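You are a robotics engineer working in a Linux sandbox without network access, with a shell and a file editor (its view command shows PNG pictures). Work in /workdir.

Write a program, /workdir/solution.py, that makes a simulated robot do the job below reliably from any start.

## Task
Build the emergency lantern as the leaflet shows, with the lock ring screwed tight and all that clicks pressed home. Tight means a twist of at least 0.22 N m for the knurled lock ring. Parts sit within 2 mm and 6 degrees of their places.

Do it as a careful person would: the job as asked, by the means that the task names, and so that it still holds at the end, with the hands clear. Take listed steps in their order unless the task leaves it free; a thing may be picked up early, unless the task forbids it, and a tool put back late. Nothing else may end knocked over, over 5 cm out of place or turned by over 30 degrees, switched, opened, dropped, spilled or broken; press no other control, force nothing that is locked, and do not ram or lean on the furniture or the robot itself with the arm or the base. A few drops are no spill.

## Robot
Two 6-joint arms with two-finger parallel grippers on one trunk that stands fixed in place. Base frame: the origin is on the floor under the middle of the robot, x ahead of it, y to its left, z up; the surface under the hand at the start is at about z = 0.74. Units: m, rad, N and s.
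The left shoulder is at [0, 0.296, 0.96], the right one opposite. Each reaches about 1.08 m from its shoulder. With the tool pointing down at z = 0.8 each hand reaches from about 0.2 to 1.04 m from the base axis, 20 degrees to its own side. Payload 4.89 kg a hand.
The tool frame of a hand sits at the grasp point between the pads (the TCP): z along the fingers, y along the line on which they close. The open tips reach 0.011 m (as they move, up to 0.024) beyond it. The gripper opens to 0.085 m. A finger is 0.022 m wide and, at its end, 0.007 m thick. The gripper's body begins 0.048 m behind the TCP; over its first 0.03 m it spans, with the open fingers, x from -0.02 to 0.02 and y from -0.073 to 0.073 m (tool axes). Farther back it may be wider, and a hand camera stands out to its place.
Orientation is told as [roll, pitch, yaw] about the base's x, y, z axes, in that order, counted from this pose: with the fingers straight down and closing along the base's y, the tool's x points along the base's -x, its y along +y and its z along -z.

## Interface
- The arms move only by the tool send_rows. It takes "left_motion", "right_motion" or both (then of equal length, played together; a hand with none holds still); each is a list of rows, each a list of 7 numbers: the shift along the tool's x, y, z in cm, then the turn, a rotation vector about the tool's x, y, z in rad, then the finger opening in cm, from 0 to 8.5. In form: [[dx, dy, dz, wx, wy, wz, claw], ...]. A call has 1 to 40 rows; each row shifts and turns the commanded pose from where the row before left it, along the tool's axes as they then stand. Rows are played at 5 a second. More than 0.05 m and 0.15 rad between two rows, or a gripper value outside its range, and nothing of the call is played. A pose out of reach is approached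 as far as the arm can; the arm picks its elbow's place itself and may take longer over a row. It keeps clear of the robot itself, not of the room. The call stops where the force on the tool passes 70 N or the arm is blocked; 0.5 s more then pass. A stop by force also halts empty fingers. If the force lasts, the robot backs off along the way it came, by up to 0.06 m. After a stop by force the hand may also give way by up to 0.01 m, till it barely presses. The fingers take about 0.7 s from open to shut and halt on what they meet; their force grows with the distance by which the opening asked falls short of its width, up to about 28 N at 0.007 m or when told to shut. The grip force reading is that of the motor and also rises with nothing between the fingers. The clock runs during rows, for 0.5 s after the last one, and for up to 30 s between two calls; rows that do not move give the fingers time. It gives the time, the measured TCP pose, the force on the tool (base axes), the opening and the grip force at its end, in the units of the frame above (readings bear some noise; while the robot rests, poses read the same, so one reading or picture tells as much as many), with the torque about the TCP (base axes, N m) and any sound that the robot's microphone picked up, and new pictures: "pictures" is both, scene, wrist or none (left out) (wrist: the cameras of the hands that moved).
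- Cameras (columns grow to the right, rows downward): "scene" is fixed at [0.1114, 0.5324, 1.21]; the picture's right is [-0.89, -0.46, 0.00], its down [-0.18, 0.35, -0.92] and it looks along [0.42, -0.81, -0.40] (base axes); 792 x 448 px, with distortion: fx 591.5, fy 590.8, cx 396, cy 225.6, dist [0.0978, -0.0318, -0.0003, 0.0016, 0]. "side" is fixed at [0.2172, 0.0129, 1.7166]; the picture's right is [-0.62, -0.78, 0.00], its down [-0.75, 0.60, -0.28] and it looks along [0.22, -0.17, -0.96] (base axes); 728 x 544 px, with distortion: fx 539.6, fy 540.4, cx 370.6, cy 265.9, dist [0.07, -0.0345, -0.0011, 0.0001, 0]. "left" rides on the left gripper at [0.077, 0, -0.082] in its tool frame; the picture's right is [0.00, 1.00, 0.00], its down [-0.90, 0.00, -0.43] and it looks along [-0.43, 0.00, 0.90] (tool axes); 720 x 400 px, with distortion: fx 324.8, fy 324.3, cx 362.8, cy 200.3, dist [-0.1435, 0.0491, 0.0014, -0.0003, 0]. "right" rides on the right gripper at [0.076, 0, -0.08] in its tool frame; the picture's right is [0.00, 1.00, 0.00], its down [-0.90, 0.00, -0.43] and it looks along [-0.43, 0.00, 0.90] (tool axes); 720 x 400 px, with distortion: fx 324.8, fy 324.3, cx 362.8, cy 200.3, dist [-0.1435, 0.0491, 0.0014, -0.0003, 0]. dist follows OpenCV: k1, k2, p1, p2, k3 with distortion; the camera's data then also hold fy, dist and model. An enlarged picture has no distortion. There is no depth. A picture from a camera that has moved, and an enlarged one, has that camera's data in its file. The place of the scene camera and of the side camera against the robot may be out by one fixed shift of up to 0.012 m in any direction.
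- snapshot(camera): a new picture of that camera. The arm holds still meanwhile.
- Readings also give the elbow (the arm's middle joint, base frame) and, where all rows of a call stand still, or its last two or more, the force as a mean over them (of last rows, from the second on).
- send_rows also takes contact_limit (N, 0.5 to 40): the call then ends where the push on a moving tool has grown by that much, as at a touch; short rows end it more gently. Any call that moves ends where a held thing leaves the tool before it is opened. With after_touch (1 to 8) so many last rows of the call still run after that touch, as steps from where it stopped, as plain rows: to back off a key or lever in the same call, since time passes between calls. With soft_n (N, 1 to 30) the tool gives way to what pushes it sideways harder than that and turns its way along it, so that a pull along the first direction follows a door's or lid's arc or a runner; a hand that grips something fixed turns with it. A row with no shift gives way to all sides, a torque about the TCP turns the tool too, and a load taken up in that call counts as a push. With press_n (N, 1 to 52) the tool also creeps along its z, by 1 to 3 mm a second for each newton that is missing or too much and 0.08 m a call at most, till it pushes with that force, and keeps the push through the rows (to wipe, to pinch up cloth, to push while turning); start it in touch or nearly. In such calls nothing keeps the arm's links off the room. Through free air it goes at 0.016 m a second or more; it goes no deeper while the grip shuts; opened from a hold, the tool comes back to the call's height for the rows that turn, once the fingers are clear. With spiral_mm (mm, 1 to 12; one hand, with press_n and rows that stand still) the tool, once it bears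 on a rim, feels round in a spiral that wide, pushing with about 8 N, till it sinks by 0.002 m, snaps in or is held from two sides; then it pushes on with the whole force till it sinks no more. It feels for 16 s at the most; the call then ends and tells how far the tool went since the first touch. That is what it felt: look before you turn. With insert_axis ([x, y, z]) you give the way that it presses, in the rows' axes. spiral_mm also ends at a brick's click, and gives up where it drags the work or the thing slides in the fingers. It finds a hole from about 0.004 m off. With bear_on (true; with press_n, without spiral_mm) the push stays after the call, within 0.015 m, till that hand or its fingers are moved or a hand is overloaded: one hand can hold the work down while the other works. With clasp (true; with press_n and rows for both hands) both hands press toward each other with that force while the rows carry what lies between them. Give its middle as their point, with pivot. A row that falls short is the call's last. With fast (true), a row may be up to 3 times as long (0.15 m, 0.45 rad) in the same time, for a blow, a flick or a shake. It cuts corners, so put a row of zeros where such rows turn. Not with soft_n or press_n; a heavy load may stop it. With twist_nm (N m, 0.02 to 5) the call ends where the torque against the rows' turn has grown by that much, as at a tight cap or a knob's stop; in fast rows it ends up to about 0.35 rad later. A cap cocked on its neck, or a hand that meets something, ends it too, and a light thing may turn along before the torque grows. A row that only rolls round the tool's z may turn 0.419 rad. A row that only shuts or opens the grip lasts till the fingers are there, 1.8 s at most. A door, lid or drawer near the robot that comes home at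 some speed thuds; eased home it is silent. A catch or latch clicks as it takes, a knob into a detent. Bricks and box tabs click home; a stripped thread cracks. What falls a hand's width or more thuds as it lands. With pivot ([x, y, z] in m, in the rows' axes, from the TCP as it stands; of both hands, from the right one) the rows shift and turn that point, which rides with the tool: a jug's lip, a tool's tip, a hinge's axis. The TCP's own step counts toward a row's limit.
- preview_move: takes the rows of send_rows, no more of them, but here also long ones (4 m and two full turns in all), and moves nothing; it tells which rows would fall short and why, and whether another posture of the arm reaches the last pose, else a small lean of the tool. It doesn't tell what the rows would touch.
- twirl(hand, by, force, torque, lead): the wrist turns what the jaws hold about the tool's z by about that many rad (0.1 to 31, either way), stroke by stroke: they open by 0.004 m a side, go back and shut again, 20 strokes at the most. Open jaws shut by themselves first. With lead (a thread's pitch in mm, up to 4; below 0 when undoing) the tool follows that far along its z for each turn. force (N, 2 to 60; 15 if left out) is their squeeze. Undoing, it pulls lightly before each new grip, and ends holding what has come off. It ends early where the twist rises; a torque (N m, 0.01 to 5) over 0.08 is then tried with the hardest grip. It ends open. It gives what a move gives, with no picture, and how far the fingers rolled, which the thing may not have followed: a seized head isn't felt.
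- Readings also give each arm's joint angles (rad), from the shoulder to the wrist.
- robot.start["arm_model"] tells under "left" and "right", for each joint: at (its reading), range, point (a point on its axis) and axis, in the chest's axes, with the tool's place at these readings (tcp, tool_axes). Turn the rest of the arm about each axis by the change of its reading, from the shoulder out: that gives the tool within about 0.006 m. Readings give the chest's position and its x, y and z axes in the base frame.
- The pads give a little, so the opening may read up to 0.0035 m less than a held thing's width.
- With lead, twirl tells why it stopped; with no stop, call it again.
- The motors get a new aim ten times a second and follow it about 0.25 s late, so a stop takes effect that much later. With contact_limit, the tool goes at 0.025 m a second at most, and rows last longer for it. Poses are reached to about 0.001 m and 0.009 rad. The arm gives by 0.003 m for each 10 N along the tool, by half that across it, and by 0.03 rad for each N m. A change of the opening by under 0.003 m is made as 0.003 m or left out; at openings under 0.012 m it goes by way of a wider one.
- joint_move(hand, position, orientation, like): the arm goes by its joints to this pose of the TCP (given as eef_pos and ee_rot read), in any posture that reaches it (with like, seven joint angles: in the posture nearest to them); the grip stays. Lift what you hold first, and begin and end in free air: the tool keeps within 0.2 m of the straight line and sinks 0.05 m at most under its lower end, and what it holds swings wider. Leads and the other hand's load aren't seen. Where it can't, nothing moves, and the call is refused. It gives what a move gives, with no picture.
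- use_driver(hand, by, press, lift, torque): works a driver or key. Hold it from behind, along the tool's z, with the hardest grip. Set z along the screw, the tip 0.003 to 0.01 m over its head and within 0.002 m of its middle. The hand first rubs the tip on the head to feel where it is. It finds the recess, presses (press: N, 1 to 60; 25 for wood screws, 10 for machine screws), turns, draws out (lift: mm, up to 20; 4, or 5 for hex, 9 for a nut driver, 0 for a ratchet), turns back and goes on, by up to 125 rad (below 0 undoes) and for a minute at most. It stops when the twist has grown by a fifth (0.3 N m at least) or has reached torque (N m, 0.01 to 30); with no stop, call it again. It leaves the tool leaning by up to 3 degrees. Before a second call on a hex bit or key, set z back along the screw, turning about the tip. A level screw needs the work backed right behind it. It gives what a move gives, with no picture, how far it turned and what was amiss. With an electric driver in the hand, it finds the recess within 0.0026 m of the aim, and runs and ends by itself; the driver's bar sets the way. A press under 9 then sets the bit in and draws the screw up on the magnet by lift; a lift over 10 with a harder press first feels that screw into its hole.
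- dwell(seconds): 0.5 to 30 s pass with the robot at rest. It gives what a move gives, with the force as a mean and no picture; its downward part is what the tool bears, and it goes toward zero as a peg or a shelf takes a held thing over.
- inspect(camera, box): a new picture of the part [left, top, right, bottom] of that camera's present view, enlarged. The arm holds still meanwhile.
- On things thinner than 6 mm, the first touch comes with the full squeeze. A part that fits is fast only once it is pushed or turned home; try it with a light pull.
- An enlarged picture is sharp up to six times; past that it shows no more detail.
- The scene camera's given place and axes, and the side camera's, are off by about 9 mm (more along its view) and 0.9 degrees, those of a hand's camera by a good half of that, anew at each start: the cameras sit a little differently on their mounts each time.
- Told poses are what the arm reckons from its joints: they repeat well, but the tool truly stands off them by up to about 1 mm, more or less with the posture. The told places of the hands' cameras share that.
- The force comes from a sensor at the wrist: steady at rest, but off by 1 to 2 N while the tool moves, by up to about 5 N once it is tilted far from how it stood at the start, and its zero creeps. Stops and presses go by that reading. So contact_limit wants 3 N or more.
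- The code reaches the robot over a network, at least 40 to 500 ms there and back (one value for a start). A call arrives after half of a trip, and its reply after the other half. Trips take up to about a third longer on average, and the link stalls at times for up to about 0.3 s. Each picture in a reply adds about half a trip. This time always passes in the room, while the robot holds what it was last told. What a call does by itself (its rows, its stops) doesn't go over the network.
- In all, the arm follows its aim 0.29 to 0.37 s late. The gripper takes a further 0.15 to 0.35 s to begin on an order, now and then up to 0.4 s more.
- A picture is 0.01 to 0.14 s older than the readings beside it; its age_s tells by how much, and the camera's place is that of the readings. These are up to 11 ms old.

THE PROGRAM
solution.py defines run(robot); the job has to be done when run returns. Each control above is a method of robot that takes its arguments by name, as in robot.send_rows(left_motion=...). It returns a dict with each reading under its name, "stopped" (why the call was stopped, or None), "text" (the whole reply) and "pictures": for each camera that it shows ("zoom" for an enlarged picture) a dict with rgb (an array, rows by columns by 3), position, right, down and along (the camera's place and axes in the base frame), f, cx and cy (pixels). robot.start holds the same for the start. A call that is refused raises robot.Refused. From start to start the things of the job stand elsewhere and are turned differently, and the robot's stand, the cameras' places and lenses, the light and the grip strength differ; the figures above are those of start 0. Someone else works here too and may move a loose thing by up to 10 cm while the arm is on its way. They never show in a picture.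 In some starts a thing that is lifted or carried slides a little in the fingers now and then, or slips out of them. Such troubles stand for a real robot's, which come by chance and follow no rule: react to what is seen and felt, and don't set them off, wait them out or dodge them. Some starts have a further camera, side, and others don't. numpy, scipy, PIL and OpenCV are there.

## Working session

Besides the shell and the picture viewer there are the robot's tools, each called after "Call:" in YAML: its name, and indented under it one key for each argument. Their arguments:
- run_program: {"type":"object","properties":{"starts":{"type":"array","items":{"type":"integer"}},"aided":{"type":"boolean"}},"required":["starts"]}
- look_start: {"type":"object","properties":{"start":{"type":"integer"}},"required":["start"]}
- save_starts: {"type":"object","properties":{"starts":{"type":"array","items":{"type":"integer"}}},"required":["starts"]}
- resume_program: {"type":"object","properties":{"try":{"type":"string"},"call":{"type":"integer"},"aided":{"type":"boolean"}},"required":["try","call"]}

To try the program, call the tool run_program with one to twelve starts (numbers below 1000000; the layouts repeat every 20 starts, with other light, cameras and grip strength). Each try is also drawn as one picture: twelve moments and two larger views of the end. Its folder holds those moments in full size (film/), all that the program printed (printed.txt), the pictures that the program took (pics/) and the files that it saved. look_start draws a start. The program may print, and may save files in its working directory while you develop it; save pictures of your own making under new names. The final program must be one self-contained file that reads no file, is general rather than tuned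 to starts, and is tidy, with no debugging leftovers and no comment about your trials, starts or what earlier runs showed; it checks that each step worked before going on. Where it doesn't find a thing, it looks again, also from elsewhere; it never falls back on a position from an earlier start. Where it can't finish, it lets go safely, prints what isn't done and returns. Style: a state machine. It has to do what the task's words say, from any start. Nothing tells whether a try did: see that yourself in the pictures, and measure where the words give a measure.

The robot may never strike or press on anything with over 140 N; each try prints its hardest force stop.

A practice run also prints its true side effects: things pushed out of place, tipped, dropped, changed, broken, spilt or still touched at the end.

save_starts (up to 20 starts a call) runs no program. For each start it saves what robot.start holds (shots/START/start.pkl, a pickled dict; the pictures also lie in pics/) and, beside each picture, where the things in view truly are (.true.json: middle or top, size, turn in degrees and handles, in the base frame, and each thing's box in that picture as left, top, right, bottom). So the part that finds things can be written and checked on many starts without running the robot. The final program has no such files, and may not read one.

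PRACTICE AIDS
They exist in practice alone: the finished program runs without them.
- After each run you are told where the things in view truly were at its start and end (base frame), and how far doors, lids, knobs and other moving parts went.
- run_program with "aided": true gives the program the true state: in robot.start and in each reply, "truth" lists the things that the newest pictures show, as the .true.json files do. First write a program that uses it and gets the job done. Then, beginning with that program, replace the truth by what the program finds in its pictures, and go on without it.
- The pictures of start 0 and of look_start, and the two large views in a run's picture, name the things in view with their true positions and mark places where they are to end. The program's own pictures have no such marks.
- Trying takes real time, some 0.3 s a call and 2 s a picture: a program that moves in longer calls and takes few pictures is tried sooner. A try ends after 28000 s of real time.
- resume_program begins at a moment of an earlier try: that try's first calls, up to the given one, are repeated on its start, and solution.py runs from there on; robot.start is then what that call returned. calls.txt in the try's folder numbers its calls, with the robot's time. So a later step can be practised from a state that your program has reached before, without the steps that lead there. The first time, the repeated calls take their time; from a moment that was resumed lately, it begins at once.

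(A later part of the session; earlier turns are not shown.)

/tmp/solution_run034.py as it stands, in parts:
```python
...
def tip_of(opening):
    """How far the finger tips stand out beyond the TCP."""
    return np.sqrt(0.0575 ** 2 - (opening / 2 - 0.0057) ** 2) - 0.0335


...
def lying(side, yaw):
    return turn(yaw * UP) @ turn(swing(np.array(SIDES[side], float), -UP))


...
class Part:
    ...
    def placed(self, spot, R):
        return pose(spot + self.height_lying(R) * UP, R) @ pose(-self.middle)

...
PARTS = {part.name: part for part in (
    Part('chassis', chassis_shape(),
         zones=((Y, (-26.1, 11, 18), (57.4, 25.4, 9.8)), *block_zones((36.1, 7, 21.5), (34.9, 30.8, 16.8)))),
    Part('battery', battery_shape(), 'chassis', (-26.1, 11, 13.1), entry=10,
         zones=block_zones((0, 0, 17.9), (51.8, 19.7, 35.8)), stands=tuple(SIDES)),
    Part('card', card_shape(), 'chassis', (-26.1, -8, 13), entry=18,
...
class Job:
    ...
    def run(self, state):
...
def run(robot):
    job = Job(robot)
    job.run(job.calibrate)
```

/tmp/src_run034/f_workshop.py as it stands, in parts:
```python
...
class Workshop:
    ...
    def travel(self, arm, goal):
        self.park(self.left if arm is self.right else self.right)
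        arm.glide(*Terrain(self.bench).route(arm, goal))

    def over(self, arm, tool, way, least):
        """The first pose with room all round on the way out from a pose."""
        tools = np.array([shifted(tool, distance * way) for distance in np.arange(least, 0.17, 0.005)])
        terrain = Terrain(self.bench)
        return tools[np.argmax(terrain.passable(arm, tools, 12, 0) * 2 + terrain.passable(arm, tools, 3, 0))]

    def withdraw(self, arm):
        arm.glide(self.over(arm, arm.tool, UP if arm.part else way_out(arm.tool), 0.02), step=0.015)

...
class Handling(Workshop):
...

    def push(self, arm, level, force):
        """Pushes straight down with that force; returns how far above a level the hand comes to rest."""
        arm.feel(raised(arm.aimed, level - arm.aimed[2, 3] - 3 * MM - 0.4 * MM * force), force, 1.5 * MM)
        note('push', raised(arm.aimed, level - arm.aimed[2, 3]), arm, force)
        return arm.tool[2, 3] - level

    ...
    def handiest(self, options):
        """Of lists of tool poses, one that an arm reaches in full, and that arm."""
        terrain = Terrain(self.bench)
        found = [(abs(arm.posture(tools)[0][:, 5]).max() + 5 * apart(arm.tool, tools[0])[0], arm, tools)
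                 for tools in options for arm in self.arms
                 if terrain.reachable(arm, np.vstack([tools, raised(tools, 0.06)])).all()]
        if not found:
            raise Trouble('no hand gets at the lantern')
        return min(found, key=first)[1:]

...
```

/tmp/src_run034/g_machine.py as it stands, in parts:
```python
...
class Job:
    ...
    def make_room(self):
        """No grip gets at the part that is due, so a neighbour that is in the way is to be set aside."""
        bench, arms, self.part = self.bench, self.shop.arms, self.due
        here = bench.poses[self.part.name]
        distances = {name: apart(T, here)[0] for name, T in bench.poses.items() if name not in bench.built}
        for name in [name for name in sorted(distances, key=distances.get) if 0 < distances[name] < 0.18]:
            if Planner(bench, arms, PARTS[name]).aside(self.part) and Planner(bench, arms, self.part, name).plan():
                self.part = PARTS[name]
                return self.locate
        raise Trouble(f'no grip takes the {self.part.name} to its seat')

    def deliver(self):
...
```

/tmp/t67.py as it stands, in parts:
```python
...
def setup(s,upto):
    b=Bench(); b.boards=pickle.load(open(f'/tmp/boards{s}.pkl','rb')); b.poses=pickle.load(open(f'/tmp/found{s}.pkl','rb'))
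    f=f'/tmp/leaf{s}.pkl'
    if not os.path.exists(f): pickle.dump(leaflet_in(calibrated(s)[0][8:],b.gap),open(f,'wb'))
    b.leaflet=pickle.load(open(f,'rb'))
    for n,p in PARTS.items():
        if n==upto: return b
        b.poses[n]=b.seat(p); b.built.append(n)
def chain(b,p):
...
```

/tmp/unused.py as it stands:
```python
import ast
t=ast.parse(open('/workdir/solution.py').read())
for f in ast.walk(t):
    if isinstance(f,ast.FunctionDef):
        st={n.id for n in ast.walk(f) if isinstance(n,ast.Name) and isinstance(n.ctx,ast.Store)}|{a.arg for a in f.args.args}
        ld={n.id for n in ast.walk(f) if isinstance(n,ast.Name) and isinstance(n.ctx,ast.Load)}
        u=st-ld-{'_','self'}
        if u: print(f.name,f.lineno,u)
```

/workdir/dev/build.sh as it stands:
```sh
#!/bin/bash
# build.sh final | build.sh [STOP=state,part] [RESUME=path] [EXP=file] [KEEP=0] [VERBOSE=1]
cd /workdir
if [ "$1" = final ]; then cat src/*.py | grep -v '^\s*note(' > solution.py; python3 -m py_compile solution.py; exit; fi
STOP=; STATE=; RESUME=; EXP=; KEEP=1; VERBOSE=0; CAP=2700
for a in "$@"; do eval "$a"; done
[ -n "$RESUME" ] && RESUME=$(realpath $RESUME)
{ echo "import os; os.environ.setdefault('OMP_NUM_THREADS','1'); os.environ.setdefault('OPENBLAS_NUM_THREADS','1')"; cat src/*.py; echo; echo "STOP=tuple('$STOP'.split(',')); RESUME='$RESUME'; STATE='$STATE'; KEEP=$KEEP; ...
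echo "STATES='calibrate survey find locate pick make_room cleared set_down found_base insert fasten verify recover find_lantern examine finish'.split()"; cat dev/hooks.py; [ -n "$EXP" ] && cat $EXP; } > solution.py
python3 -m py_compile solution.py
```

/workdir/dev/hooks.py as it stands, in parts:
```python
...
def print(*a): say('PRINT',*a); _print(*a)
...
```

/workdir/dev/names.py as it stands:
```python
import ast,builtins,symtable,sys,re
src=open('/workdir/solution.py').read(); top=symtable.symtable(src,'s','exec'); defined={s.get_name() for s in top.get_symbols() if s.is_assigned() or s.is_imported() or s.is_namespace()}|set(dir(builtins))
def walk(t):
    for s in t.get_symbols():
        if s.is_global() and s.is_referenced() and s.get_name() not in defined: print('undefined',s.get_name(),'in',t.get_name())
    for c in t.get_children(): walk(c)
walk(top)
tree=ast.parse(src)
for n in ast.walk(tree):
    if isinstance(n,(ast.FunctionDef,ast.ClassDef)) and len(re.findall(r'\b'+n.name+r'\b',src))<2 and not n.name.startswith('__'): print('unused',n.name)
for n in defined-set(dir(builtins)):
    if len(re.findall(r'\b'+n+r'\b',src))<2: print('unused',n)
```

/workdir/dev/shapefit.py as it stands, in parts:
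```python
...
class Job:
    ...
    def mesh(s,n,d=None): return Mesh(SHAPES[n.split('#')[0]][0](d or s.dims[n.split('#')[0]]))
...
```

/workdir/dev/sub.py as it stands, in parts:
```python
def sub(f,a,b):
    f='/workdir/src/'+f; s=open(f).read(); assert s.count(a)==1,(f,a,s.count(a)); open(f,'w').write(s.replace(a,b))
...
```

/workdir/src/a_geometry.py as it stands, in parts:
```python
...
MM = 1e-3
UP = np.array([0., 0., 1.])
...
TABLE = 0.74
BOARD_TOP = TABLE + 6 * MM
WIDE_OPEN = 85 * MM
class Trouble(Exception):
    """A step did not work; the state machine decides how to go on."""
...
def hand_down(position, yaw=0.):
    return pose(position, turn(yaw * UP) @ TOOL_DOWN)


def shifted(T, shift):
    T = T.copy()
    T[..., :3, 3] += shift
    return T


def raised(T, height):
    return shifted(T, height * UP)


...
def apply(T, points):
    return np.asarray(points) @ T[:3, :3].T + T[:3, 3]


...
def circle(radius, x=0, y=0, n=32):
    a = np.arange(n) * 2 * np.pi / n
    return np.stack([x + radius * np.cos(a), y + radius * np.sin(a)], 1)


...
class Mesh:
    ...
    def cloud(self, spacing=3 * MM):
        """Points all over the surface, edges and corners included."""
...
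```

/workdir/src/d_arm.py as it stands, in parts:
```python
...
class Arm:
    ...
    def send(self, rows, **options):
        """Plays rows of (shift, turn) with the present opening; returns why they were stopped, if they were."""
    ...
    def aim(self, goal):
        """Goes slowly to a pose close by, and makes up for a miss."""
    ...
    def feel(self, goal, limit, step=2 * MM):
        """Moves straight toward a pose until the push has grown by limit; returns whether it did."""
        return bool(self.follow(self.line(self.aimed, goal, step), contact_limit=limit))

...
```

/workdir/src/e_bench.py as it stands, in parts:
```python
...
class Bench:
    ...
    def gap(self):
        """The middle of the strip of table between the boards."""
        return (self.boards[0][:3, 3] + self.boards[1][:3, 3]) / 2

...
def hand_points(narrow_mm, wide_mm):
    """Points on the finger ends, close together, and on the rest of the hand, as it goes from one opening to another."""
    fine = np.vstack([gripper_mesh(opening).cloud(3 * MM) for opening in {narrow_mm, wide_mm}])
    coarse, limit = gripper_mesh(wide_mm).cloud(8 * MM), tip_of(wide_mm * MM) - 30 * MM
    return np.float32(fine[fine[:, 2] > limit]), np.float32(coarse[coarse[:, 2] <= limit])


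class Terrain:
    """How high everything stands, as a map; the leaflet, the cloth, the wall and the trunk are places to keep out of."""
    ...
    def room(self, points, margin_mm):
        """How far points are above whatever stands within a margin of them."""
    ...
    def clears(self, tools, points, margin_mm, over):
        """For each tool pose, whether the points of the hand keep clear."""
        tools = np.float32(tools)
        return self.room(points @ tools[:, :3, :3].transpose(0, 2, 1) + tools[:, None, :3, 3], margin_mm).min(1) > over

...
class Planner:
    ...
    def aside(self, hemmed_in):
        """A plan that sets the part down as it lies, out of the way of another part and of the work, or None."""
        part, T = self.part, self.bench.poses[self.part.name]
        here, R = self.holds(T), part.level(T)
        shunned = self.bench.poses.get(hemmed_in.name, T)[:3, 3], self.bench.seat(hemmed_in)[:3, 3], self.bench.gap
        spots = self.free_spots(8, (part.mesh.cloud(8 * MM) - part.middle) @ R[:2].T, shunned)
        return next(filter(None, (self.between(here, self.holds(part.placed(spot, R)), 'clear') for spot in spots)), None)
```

View /tmp/m349.png

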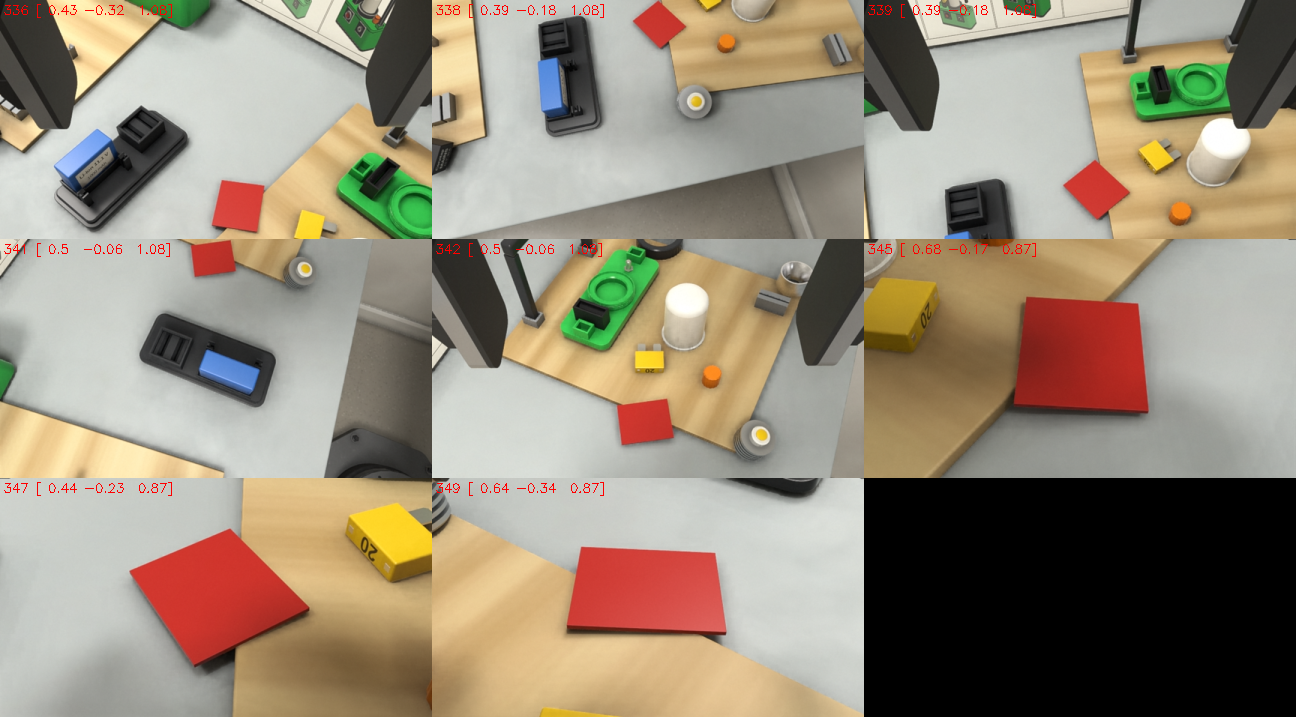

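```bash
cd /workdir; grep -n "^def circle" -A4 src/*.py; python3 - <<'E'
exec(open('/workdir/dev/sub.py').read())
sub('f_workshop.py','''    def push(self, arm, level, force):''','''    def drag(self, part):
        """Draws a part over the table with the shut finger tips, a little way toward where it has more room."""
        bench, terrain = self.bench, Terrain(self.bench, part.name)
        points, middle = (apply(bench.poses[part.name], own) for own in (part.mesh.cloud(3 * MM), part.middle))
        shifts = [shift for shift in circle(0.045, n=12) @ np.eye(2, 3) if middle[0] + shift[0] > bench.gap[0] - 0.15
                  and terrain.room(points + np.linspace(0.2 * shift, shift, 5)[:, None], 0).min() > -2 * MM]
        shift = max(shifts, key=lambda way: sum(terrain.room(points + way, m).mean() for m in (4, 12, 22)), default=0 * UP)
        touch = [*middle[:2], points[:, 2].max() + tip_of(0)]
        strokes = [np.array([hand_down(touch + share * shift, yaw) for share in (0, 0.5, 1)]) for yaw in np.arange(8) * np.pi / 4]
        strokes = [tools for tools in strokes if terrain.clears(tools, np.vstack(hand_points(0, 0)), 3, 0).all()]
        if not shifts or not strokes or points[:, 2].min() > BOARD_TOP + 3 * MM:
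            raise Trouble(f'no grip takes the {part.name} to its seat')
        arm, (start, _, _) = self.handiest(strokes)
        arm.opening = 0
        self.travel(arm, self.over(arm, start, UP, 0.03))
        arm.aim(raised(start, 8 * MM))
        arm.feel(raised(start, middle[2] - points[:, 2].max() - 3 * MM), 3, MM)
        arm.send([[*shift @ arm.aimed[:3, :3] / 15, 0, 0, 0]] * 15, press_n=5)
        bench.poses[part.name] = shifted(bench.poses[part.name], shift)
        self.withdraw(arm)
        arm.opening = WIDE_OPEN

    def push(self, arm, level, force):''')
sub('f_workshop.py',"raise Trouble('no hand gets at the lantern')","raise Trouble('no hand reaches there')")
sub('g_machine.py','''        raise Trouble(f'no grip takes the {self.part.name} to its seat')
''','''        return self.drag

    def drag(self):
        self.shop.drag(self.part)
        return self.find
''')
sub('g_machine.py','''so a neighbour that is in the way is to be set aside."""''','''so a neighbour in the way is to be set aside, or else the part drawn clear."""''')
E
sed -i 's/make_room cleared/make_room drag cleared/' dev/build.sh; dev/build.sh STOP=locate,relay CAP=780 KEEP=0; awk 'length>130{print FILENAME": "FNR}' src/*.py
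cat > /tmp/d1.py <<'E'
__name__='x'; exec(open('/tmp/t67.py').read())
b=setup(109,'card'); p=PARTS['card']
for yaw in (0.5,2,4):
    b.poses['card']=p.placed(np.array([.575,-.195,TABLE]),lying('front',yaw)); t=time.time(); print(chain(b,p),time.time()-t,flush=True)
E
timeout 100 python3 /tmp/d1.py
```

```text
src/a_geometry.py:143:def circle(radius, x=0, y=0, n=32):
src/a_geometry.py-144-    a = np.arange(n) * 2 * np.pi / n
src/a_geometry.py-145-    return np.stack([x + radius * np.cos(a), y + radius * np.sin(a)], 1)
src/a_geometry.py-146-
src/a_geometry.py-147-
src/c_vision.py: 308
['r#6.8 t60/57 az86;', 'r#0.8 t15/31 az12;', 'r5.5 t34/60 az90;'] 2.5384464263916016
['r#4.8 t52/48 az25;', 'r1.4 t10/0 az0;'] 1.6887290477752686
['r#5.3 t60/57 az-16;', 'l#0.8 t15/31 az-16;', 'r5.5 t34/60 az90;'] 2.1460719108581543
```

Call:
run_program:
  starts: [349]
  aided: true

```text
start 349: the program ran to its end; ended at 291 s after 123 calls; force stops 0; side effects: none; picture: runs/036_start349/film.png
truly, at the start (base frame, m): lantern chassis middle [0.66, -0.1, 0.755], turned -11.0 degrees; blue battery block middle [0.552, 0.197, 0.764], turned 164.0 degrees; red driver card middle [0.592, 0.056, 0.767], turned -84.0 degrees; rocker switch panel middle [0.547, 0.122, 0.762], turned -107.0 degrees; charging jack panel middle [0.508, 0.087, 0.762], turned -84.0 degrees; finned diode block middle [0.467, -0.246, 0.756], turned -99.0 degrees; lamp reflector middle [0.477, -0.462, 0.755], turned 90.0 degrees; white diffuser dome middle [0.571, -0.348, 0.773], turned -94.0 degrees; lantern relay middle [0.47, 0.027, 0.758], turned -24.0 degrees; slotted lantern shell middle [0.736, 0.033, 0.774], turned -82.0 degrees; lantern deck middle [0.66, -0.362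, 0.762], turned -94.0 degrees; knurled lock ring middle [0.645, -0.473, 0.752], turned -9.0 degrees; orange dimmer knob middle [0.525, -0.3, 0.753], turned 50.0 degrees; yellow lantern fuse middle [0.593, -0.303, 0.75], turned -64.0 degrees; lantern handle middle [0.725, -0.367, 0.794], turned -94.0 degrees; lantern body parts board middle [0.6, 0.102, 0.75], turned -84.0 degrees
truly, at the end (base frame, m): lantern chassis middle [0.532, -0.118, 0.755], turned 0.0 degrees; blue battery block middle [0.507, -0.107, 0.771], turned 0.0 degrees; red driver card middle [0.506, -0.128, 0.774], turned 0.0 degrees; rocker switch panel middle [0.547, 0.122, 0.762], turned -107.0 degrees; charging jack panel middle [0.508, 0.087, 0.762], turned -84.0 degrees; finned diode block middle [0.467, -0.246, 0.756], turned -99.0 degrees; lamp reflector middle [0.477, -0.462, 0.755], turned 90.0 degrees; white diffuser dome middle [0.571, -0.348, 0.773], turned -94.0 degrees; lantern relay middle [0.47, 0.027, 0.758], turned -24.0 degrees; slotted lantern shell middle [0.736, 0.033, 0.774], turned -82.0 degrees; lantern deck middle [0.66, -0.362, 0.762], turned -94.0 degrees; knurled lock ring middle [0.645, -0.473, 0.752], turned -9.0 degrees; orange dimmer knob middle [0.525, -0.3, 0.753], turned 50.0 degrees; yellow lantern fuse middle [0.593, -0.303, 0.75], turned -64.0 degrees; lantern handle middle [0.725, -0.367, 0.794], turned -94.0 degrees; lantern body parts board middle [0.6, 0.102, 0.75], turned -84.0 degrees
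```

```bash
cd /workdir; ls runs/036_start349/s*.pkl | tail -8 | tr '\n' ' '; sed -n 308p src/c_vision.py; cat > /tmp/exp349.py <<'E'
def experiment(job):
    for a in job.shop.arms: a.aimed=a.tool; a.opening=WIDE_OPEN; a.part=None
    job.part=PARTS['card']; job.bench.poses['card']=job.part.placed(np.array([.57,-.233,TABLE]),lying('front',0.5))
    job.run(job.find)
E
P=$(ls runs/036_start349/s*_pick.pkl | tail -1); echo $P; dev/build.sh STOP=locate,relay CAP=600 KEEP=0 RESUME=$P EXP=/tmp/exp349.py
```

```text
runs/036_start349/s0086_fasten.pkl runs/036_start349/s0086_verify.pkl runs/036_start349/s0092_locate.pkl runs/036_start349/s0099_pick.pkl runs/036_start349/s0108_insert.pkl runs/036_start349/s0117_fasten.pkl runs/036_start349/s0117_verify.pkl runs/036_start349/s0123_locate.pkl         note('imprint', f'{unmoved:.2f} {score:.2f} {pixels:.1f}px {((apply(move, middle) - middle) / MM).round(1)} {np.degrees(twist(move)[4]):.1f}')
runs/036_start349/s0099_pick.pkl
```

Call:
resume_program:
  try: "035_start349"
  call: 126
  aided: true

```text
start 349: the program ran to its end; ended at 786 s after 150 calls; force stops 0; side effects: none; picture: runs/037_start349/film.png
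truly, at the start (base frame, m): lantern chassis middle [0.66, -0.1, 0.755], turned -11.0 degrees; blue battery block middle [0.552, 0.197, 0.764], turned 164.0 degrees; red driver card middle [0.592, 0.056, 0.767], turned -84.0 degrees; rocker switch panel middle [0.547, 0.122, 0.762], turned -107.0 degrees; charging jack panel middle [0.508, 0.087, 0.762], turned -84.0 degrees; finned diode block middle [0.467, -0.246, 0.756], turned -99.0 degrees; lamp reflector middle [0.477, -0.462, 0.755], turned 90.0 degrees; white diffuser dome middle [0.571, -0.348, 0.773], turned -94.0 degrees; lantern relay middle [0.47, 0.027, 0.758], turned -24.0 degrees; slotted lantern shell middle [0.736, 0.033, 0.774], turned -82.0 degrees; lantern deck middle [0.66, -0.362, 0.762], turned -94.0 degrees; knurled lock ring middle [0.645, -0.473, 0.752], turned -9.0 degrees; orange dimmer knob middle [0.525, -0.3, 0.753], turned 50.0 degrees; yellow lantern fuse middle [0.593, -0.303, 0.75], turned -64.0 degrees; lantern handle middle [0.725, -0.367, 0.794], turned -94.0 degrees; lantern body parts board middle [0.6, 0.102, 0.75], turned -84.0 degrees
truly, at the end (base frame, m): lantern chassis middle [0.532, -0.118, 0.755], turned 0.0 degrees; blue battery block middle [0.505, -0.107, 0.771], turned 0.0 degrees; red driver card middle [0.506, -0.129, 0.774], turned 0.0 degrees; rocker switch panel middle [0.547, 0.122, 0.762], turned -107.0 degrees; charging jack panel middle [0.508, 0.087, 0.762], turned -84.0 degrees; finned diode block middle [0.467, -0.246, 0.756], turned -99.0 degrees; lamp reflector middle [0.477, -0.462, 0.755], turned 90.0 degrees; white diffuser dome middle [0.571, -0.348, 0.773], turned -94.0 degrees; lantern relay middle [0.47, 0.027, 0.758], turned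 -24.0 degrees; slotted lantern shell middle [0.736, 0.033, 0.774], turned -82.0 degrees; lantern deck middle [0.66, -0.362, 0.762], turned -94.0 degrees; knurled lock ring middle [0.645, -0.473, 0.752], turned -9.0 degrees; orange dimmer knob middle [0.525, -0.3, 0.753], turned 50.0 degrees; yellow lantern fuse middle [0.593, -0.303, 0.75], turned -64.0 degrees; lantern handle middle [0.725, -0.367, 0.794], turned -94.0 degrees; lantern lamp parts board middle [0.605, -0.358, 0.75], turned -94.0 degrees
```

```bash
cd /workdir; d=$(ls -d runs/037* | tail -1); grep -v "refit\|outline\|held\|taken\|shown" $d/log.txt | cut -c1-150 | head -70
```

```text
[99] == find card clock 320 real 0 cpu 1 rss 85
[108] find card 0.70  terr [0 0 -1] tilt 86/94 yaw 29/-151.0
[114] locate card 0.86  terr [0 0 0] tilt 86/94 yaw 29/-151.0
[114] == locate card clock 359 real 32 cpu 10 rss 204
[121] locate card 0.85  terr [0 0 0] tilt 86/94 yaw 29/-151.0
[121] == pick card clock 396 real 63 cpu 24 rss 229
[121] == make_room card clock 396 real 74 cpu 35 rss 229
[121] == drag card clock 396 real 133 cpu 94 rss 263
[126] == find card clock 442 real 156 cpu 94 rss 263
[135] find card 0.71  terr [0 -1 -1] tilt 94/94 yaw -152/-152.0
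[141] locate card 0.82  terr [0 0 0] tilt 94/94 yaw -152/-152.0
[141] == locate card clock 479 real 185 cpu 103 rss 263
[148] locate card 0.85  terr [0 0 -1] tilt 94/94 yaw -152/-152.0
[148] == pick card clock 508 real 205 cpu 110 rss 263
[148] plan right shift cost 8.7 w 66 gap 2/3 tilt 30/50 grip [-1.8 16.2 23.4]
[152] reach off [-0.3 0.2 0.4] [-0.1 0.3 0] F [0 -1 0] w 70.8 
[153] closed off [0 0.4 0.6] [-0.1 0.4 0] F [0 -1 3] w 64.3 
[157] imprint 0.77 0.77 0.0px [0. 0. 0.] 0.0
[157] == set_down card clock 531 real 223 cpu 116 rss 263
[159] imprint 0.63 0.69 0.9px [-0.3  0.   0.6] 0.0
[163] == find card clock 548 real 234 cpu 117 rss 263
[172] find card 0.71  terr [0 0 -1] tilt 89/90 yaw 141/141.0
[178] locate card 0.84  terr [0 0 0] tilt 90/90 yaw 141/141.0
[178] == locate card clock 586 real 267 cpu 128 rss 263
[185] locate card 0.85  terr [0 0 0] tilt 90/90 yaw 141/141.0
[185] == pick card clock 613 real 286 cpu 132 rss 263
[185] plan left shift cost 4.6 w 50 gap 3/3 tilt 53/48 grip [ 0.  17.4 37.2]
[190] reach off [-0.1 -0.3 0.1] [-0.1 0 0] F [-1 3 -4] w 56.9 
[191] closed off [0 -0.3 0.3] [-0.1 0 0] F [-0 3 -4] w 49.9 
[195] imprint 0.82 0.82 0.0px [0. 0. 0.] 0.0
[195] == set_down card clock 643 real 308 cpu 137 rss 263
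[197] imprint 0.66 0.66 0.0px [0. 0. 0.] 0.0
[199] down off [-0.7 -0.2 1.0] [0.2 0 -0.2] F [-3 1 0] w 49.9 TOUCH
[201] == find card clock 662 real 322 cpu 139 rss 263
[210] find card 0.58  terr [-1 -1 -1] tilt 93/90 yaw 67/67.0
[216] locate card 0.77  terr [0 0 0] tilt 90/90 yaw 67/67.0
[216] == locate card clock 702 real 358 cpu 152 rss 263
[223] locate card 0.70  terr [0 0 0] tilt 90/90 yaw 67/67.0
[223] == pick card clock 724 real 372 cpu 154 rss 263
[223] plan right fit cost 5.7 w 11 gap 3/3 tilt 30/60 grip [ 11.5 -27.7  32.9]
[227] reach off [1.0 -0.2 0] [0 0.1 -0.1] F [0 0 -1] w 17.5 
[228] closed off [1.0 -0.2 0.2] [0 0.1 -0.1] F [1 0 0] w 10.8 
[232] imprint 0.80 0.80 0.0px [0. 0. 0.] 0.0
[232] grip card 0.73 moved [-0.5 -0.1 -0.2 0.1 0.2 0] terr [0 0 0] tilt 90/90 yaw 67/67.0
[232] == insert card clock 745 real 389 cpu 156 rss 263
[235] imprint 0.76 0.75 0.0px [0. 0. 0.] 0.0
[240] imprint 0.76 0.76 0.0px [0. 0. 0.] 0.0
[240] aim off [0.5 0.5 22.5] [-0.1 -0.2 0.1] F [0 1 1] w 10.8 
[241] push off [0 0 0] [0.1 0 0] F [1 1 1] w 10.8 TOUCH 5
[243] == fasten card clock 773 real 412 cpu 159 rss 263
[243] == verify card clock 773 real 412 cpu 159 rss 263
[249] seated card 0.94 moved [0.3 -0.4 0.3 0.4 0 -0.1] terr [0 0 0] tilt 0/1 yaw -0/0.0
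[249] free card 1.09 moved [0.3 -0.4 0.3 0.4 0 -0.1] terr [0 0 0] tilt 0/1 yaw -0/0.0
[249] == locate relay clock 785 real 422 cpu 161 rss 263
```

```bash
cd /workdir; dev/build.sh final; python3 dev/names.py | head; python3 /tmp/unused.py | head; awk 'length>130{print FILENAME": "FNR}' solution.py; diff /tmp/solution_run034.py solution.py | cut -c1-135; grep -n "open(\|pickle\|truth\|note(" solution.py | head; cp solution.py /tmp/solution_run038.py
```

```text
1955a1956,1977
>     def drag(self, part):
>         """Draws a part over the table with the shut finger tips, a little way toward where it has more room."""
>         bench, terrain = self.bench, Terrain(self.bench, part.name)
>         points, middle = (apply(bench.poses[part.name], own) for own in (part.mesh.cloud(3 * MM), part.middle))
>         shifts = [shift for shift in circle(0.045, n=12) @ np.eye(2, 3) if middle[0] + shift[0] > bench.gap[0] - 0.15
>                   and terrain.room(points + np.linspace(0.2 * shift, shift, 5)[:, None], 0).min() > -2 * MM]
>         shift = max(shifts, key=lambda way: sum(terrain.room(points + way, m).mean() for m in (4, 12, 22)), default=0 * UP)
>         touch = [*middle[:2], points[:, 2].max() + tip_of(0)]
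>         strokes = [np.array([hand_down(touch + share * shift, yaw) for share in (0, 0.5, 1)]) for yaw in np.arange(8) * np.pi / 4]
>         strokes = [tools for tools in strokes if terrain.clears(tools, np.vstack(hand_points(0, 0)), 3, 0).all()]
>         if not shifts or not strokes or points[:, 2].min() > BOARD_TOP + 3 * MM:
>             raise Trouble(f'no grip takes the {part.name} to its seat')
>         arm, (start, _, _) = self.handiest(strokes)
>         arm.opening = 0
>         self.travel(arm, self.over(arm, start, UP, 0.03))
>         arm.aim(raised(start, 8 * MM))
>         arm.feel(raised(start, middle[2] - points[:, 2].max() - 3 * MM), 3, MM)
>         arm.send([[*shift @ arm.aimed[:3, :3] / 15, 0, 0, 0]] * 15, press_n=5)
>         bench.poses[part.name] = shifted(bench.poses[part.name], shift)
>         self.withdraw(arm)
>         arm.opening = WIDE_OPEN
> 
1999c2021
<             raise Trouble('no hand gets at the lantern')
---
>             raise Trouble('no hand reaches there')
2156c2178
<         """No grip gets at the part that is due, so a neighbour that is in the way is to be set aside."""
---
>         """No grip gets at the part that is due, so a neighbour in the way is to be set aside, or else the part drawn clear."""
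2164c2186,2190
<         raise Trouble(f'no grip takes the {self.part.name} to its seat')
---
>         return self.drag
> 
>     def drag(self):
>         self.shop.drag(self.part)
>         return self.find
```

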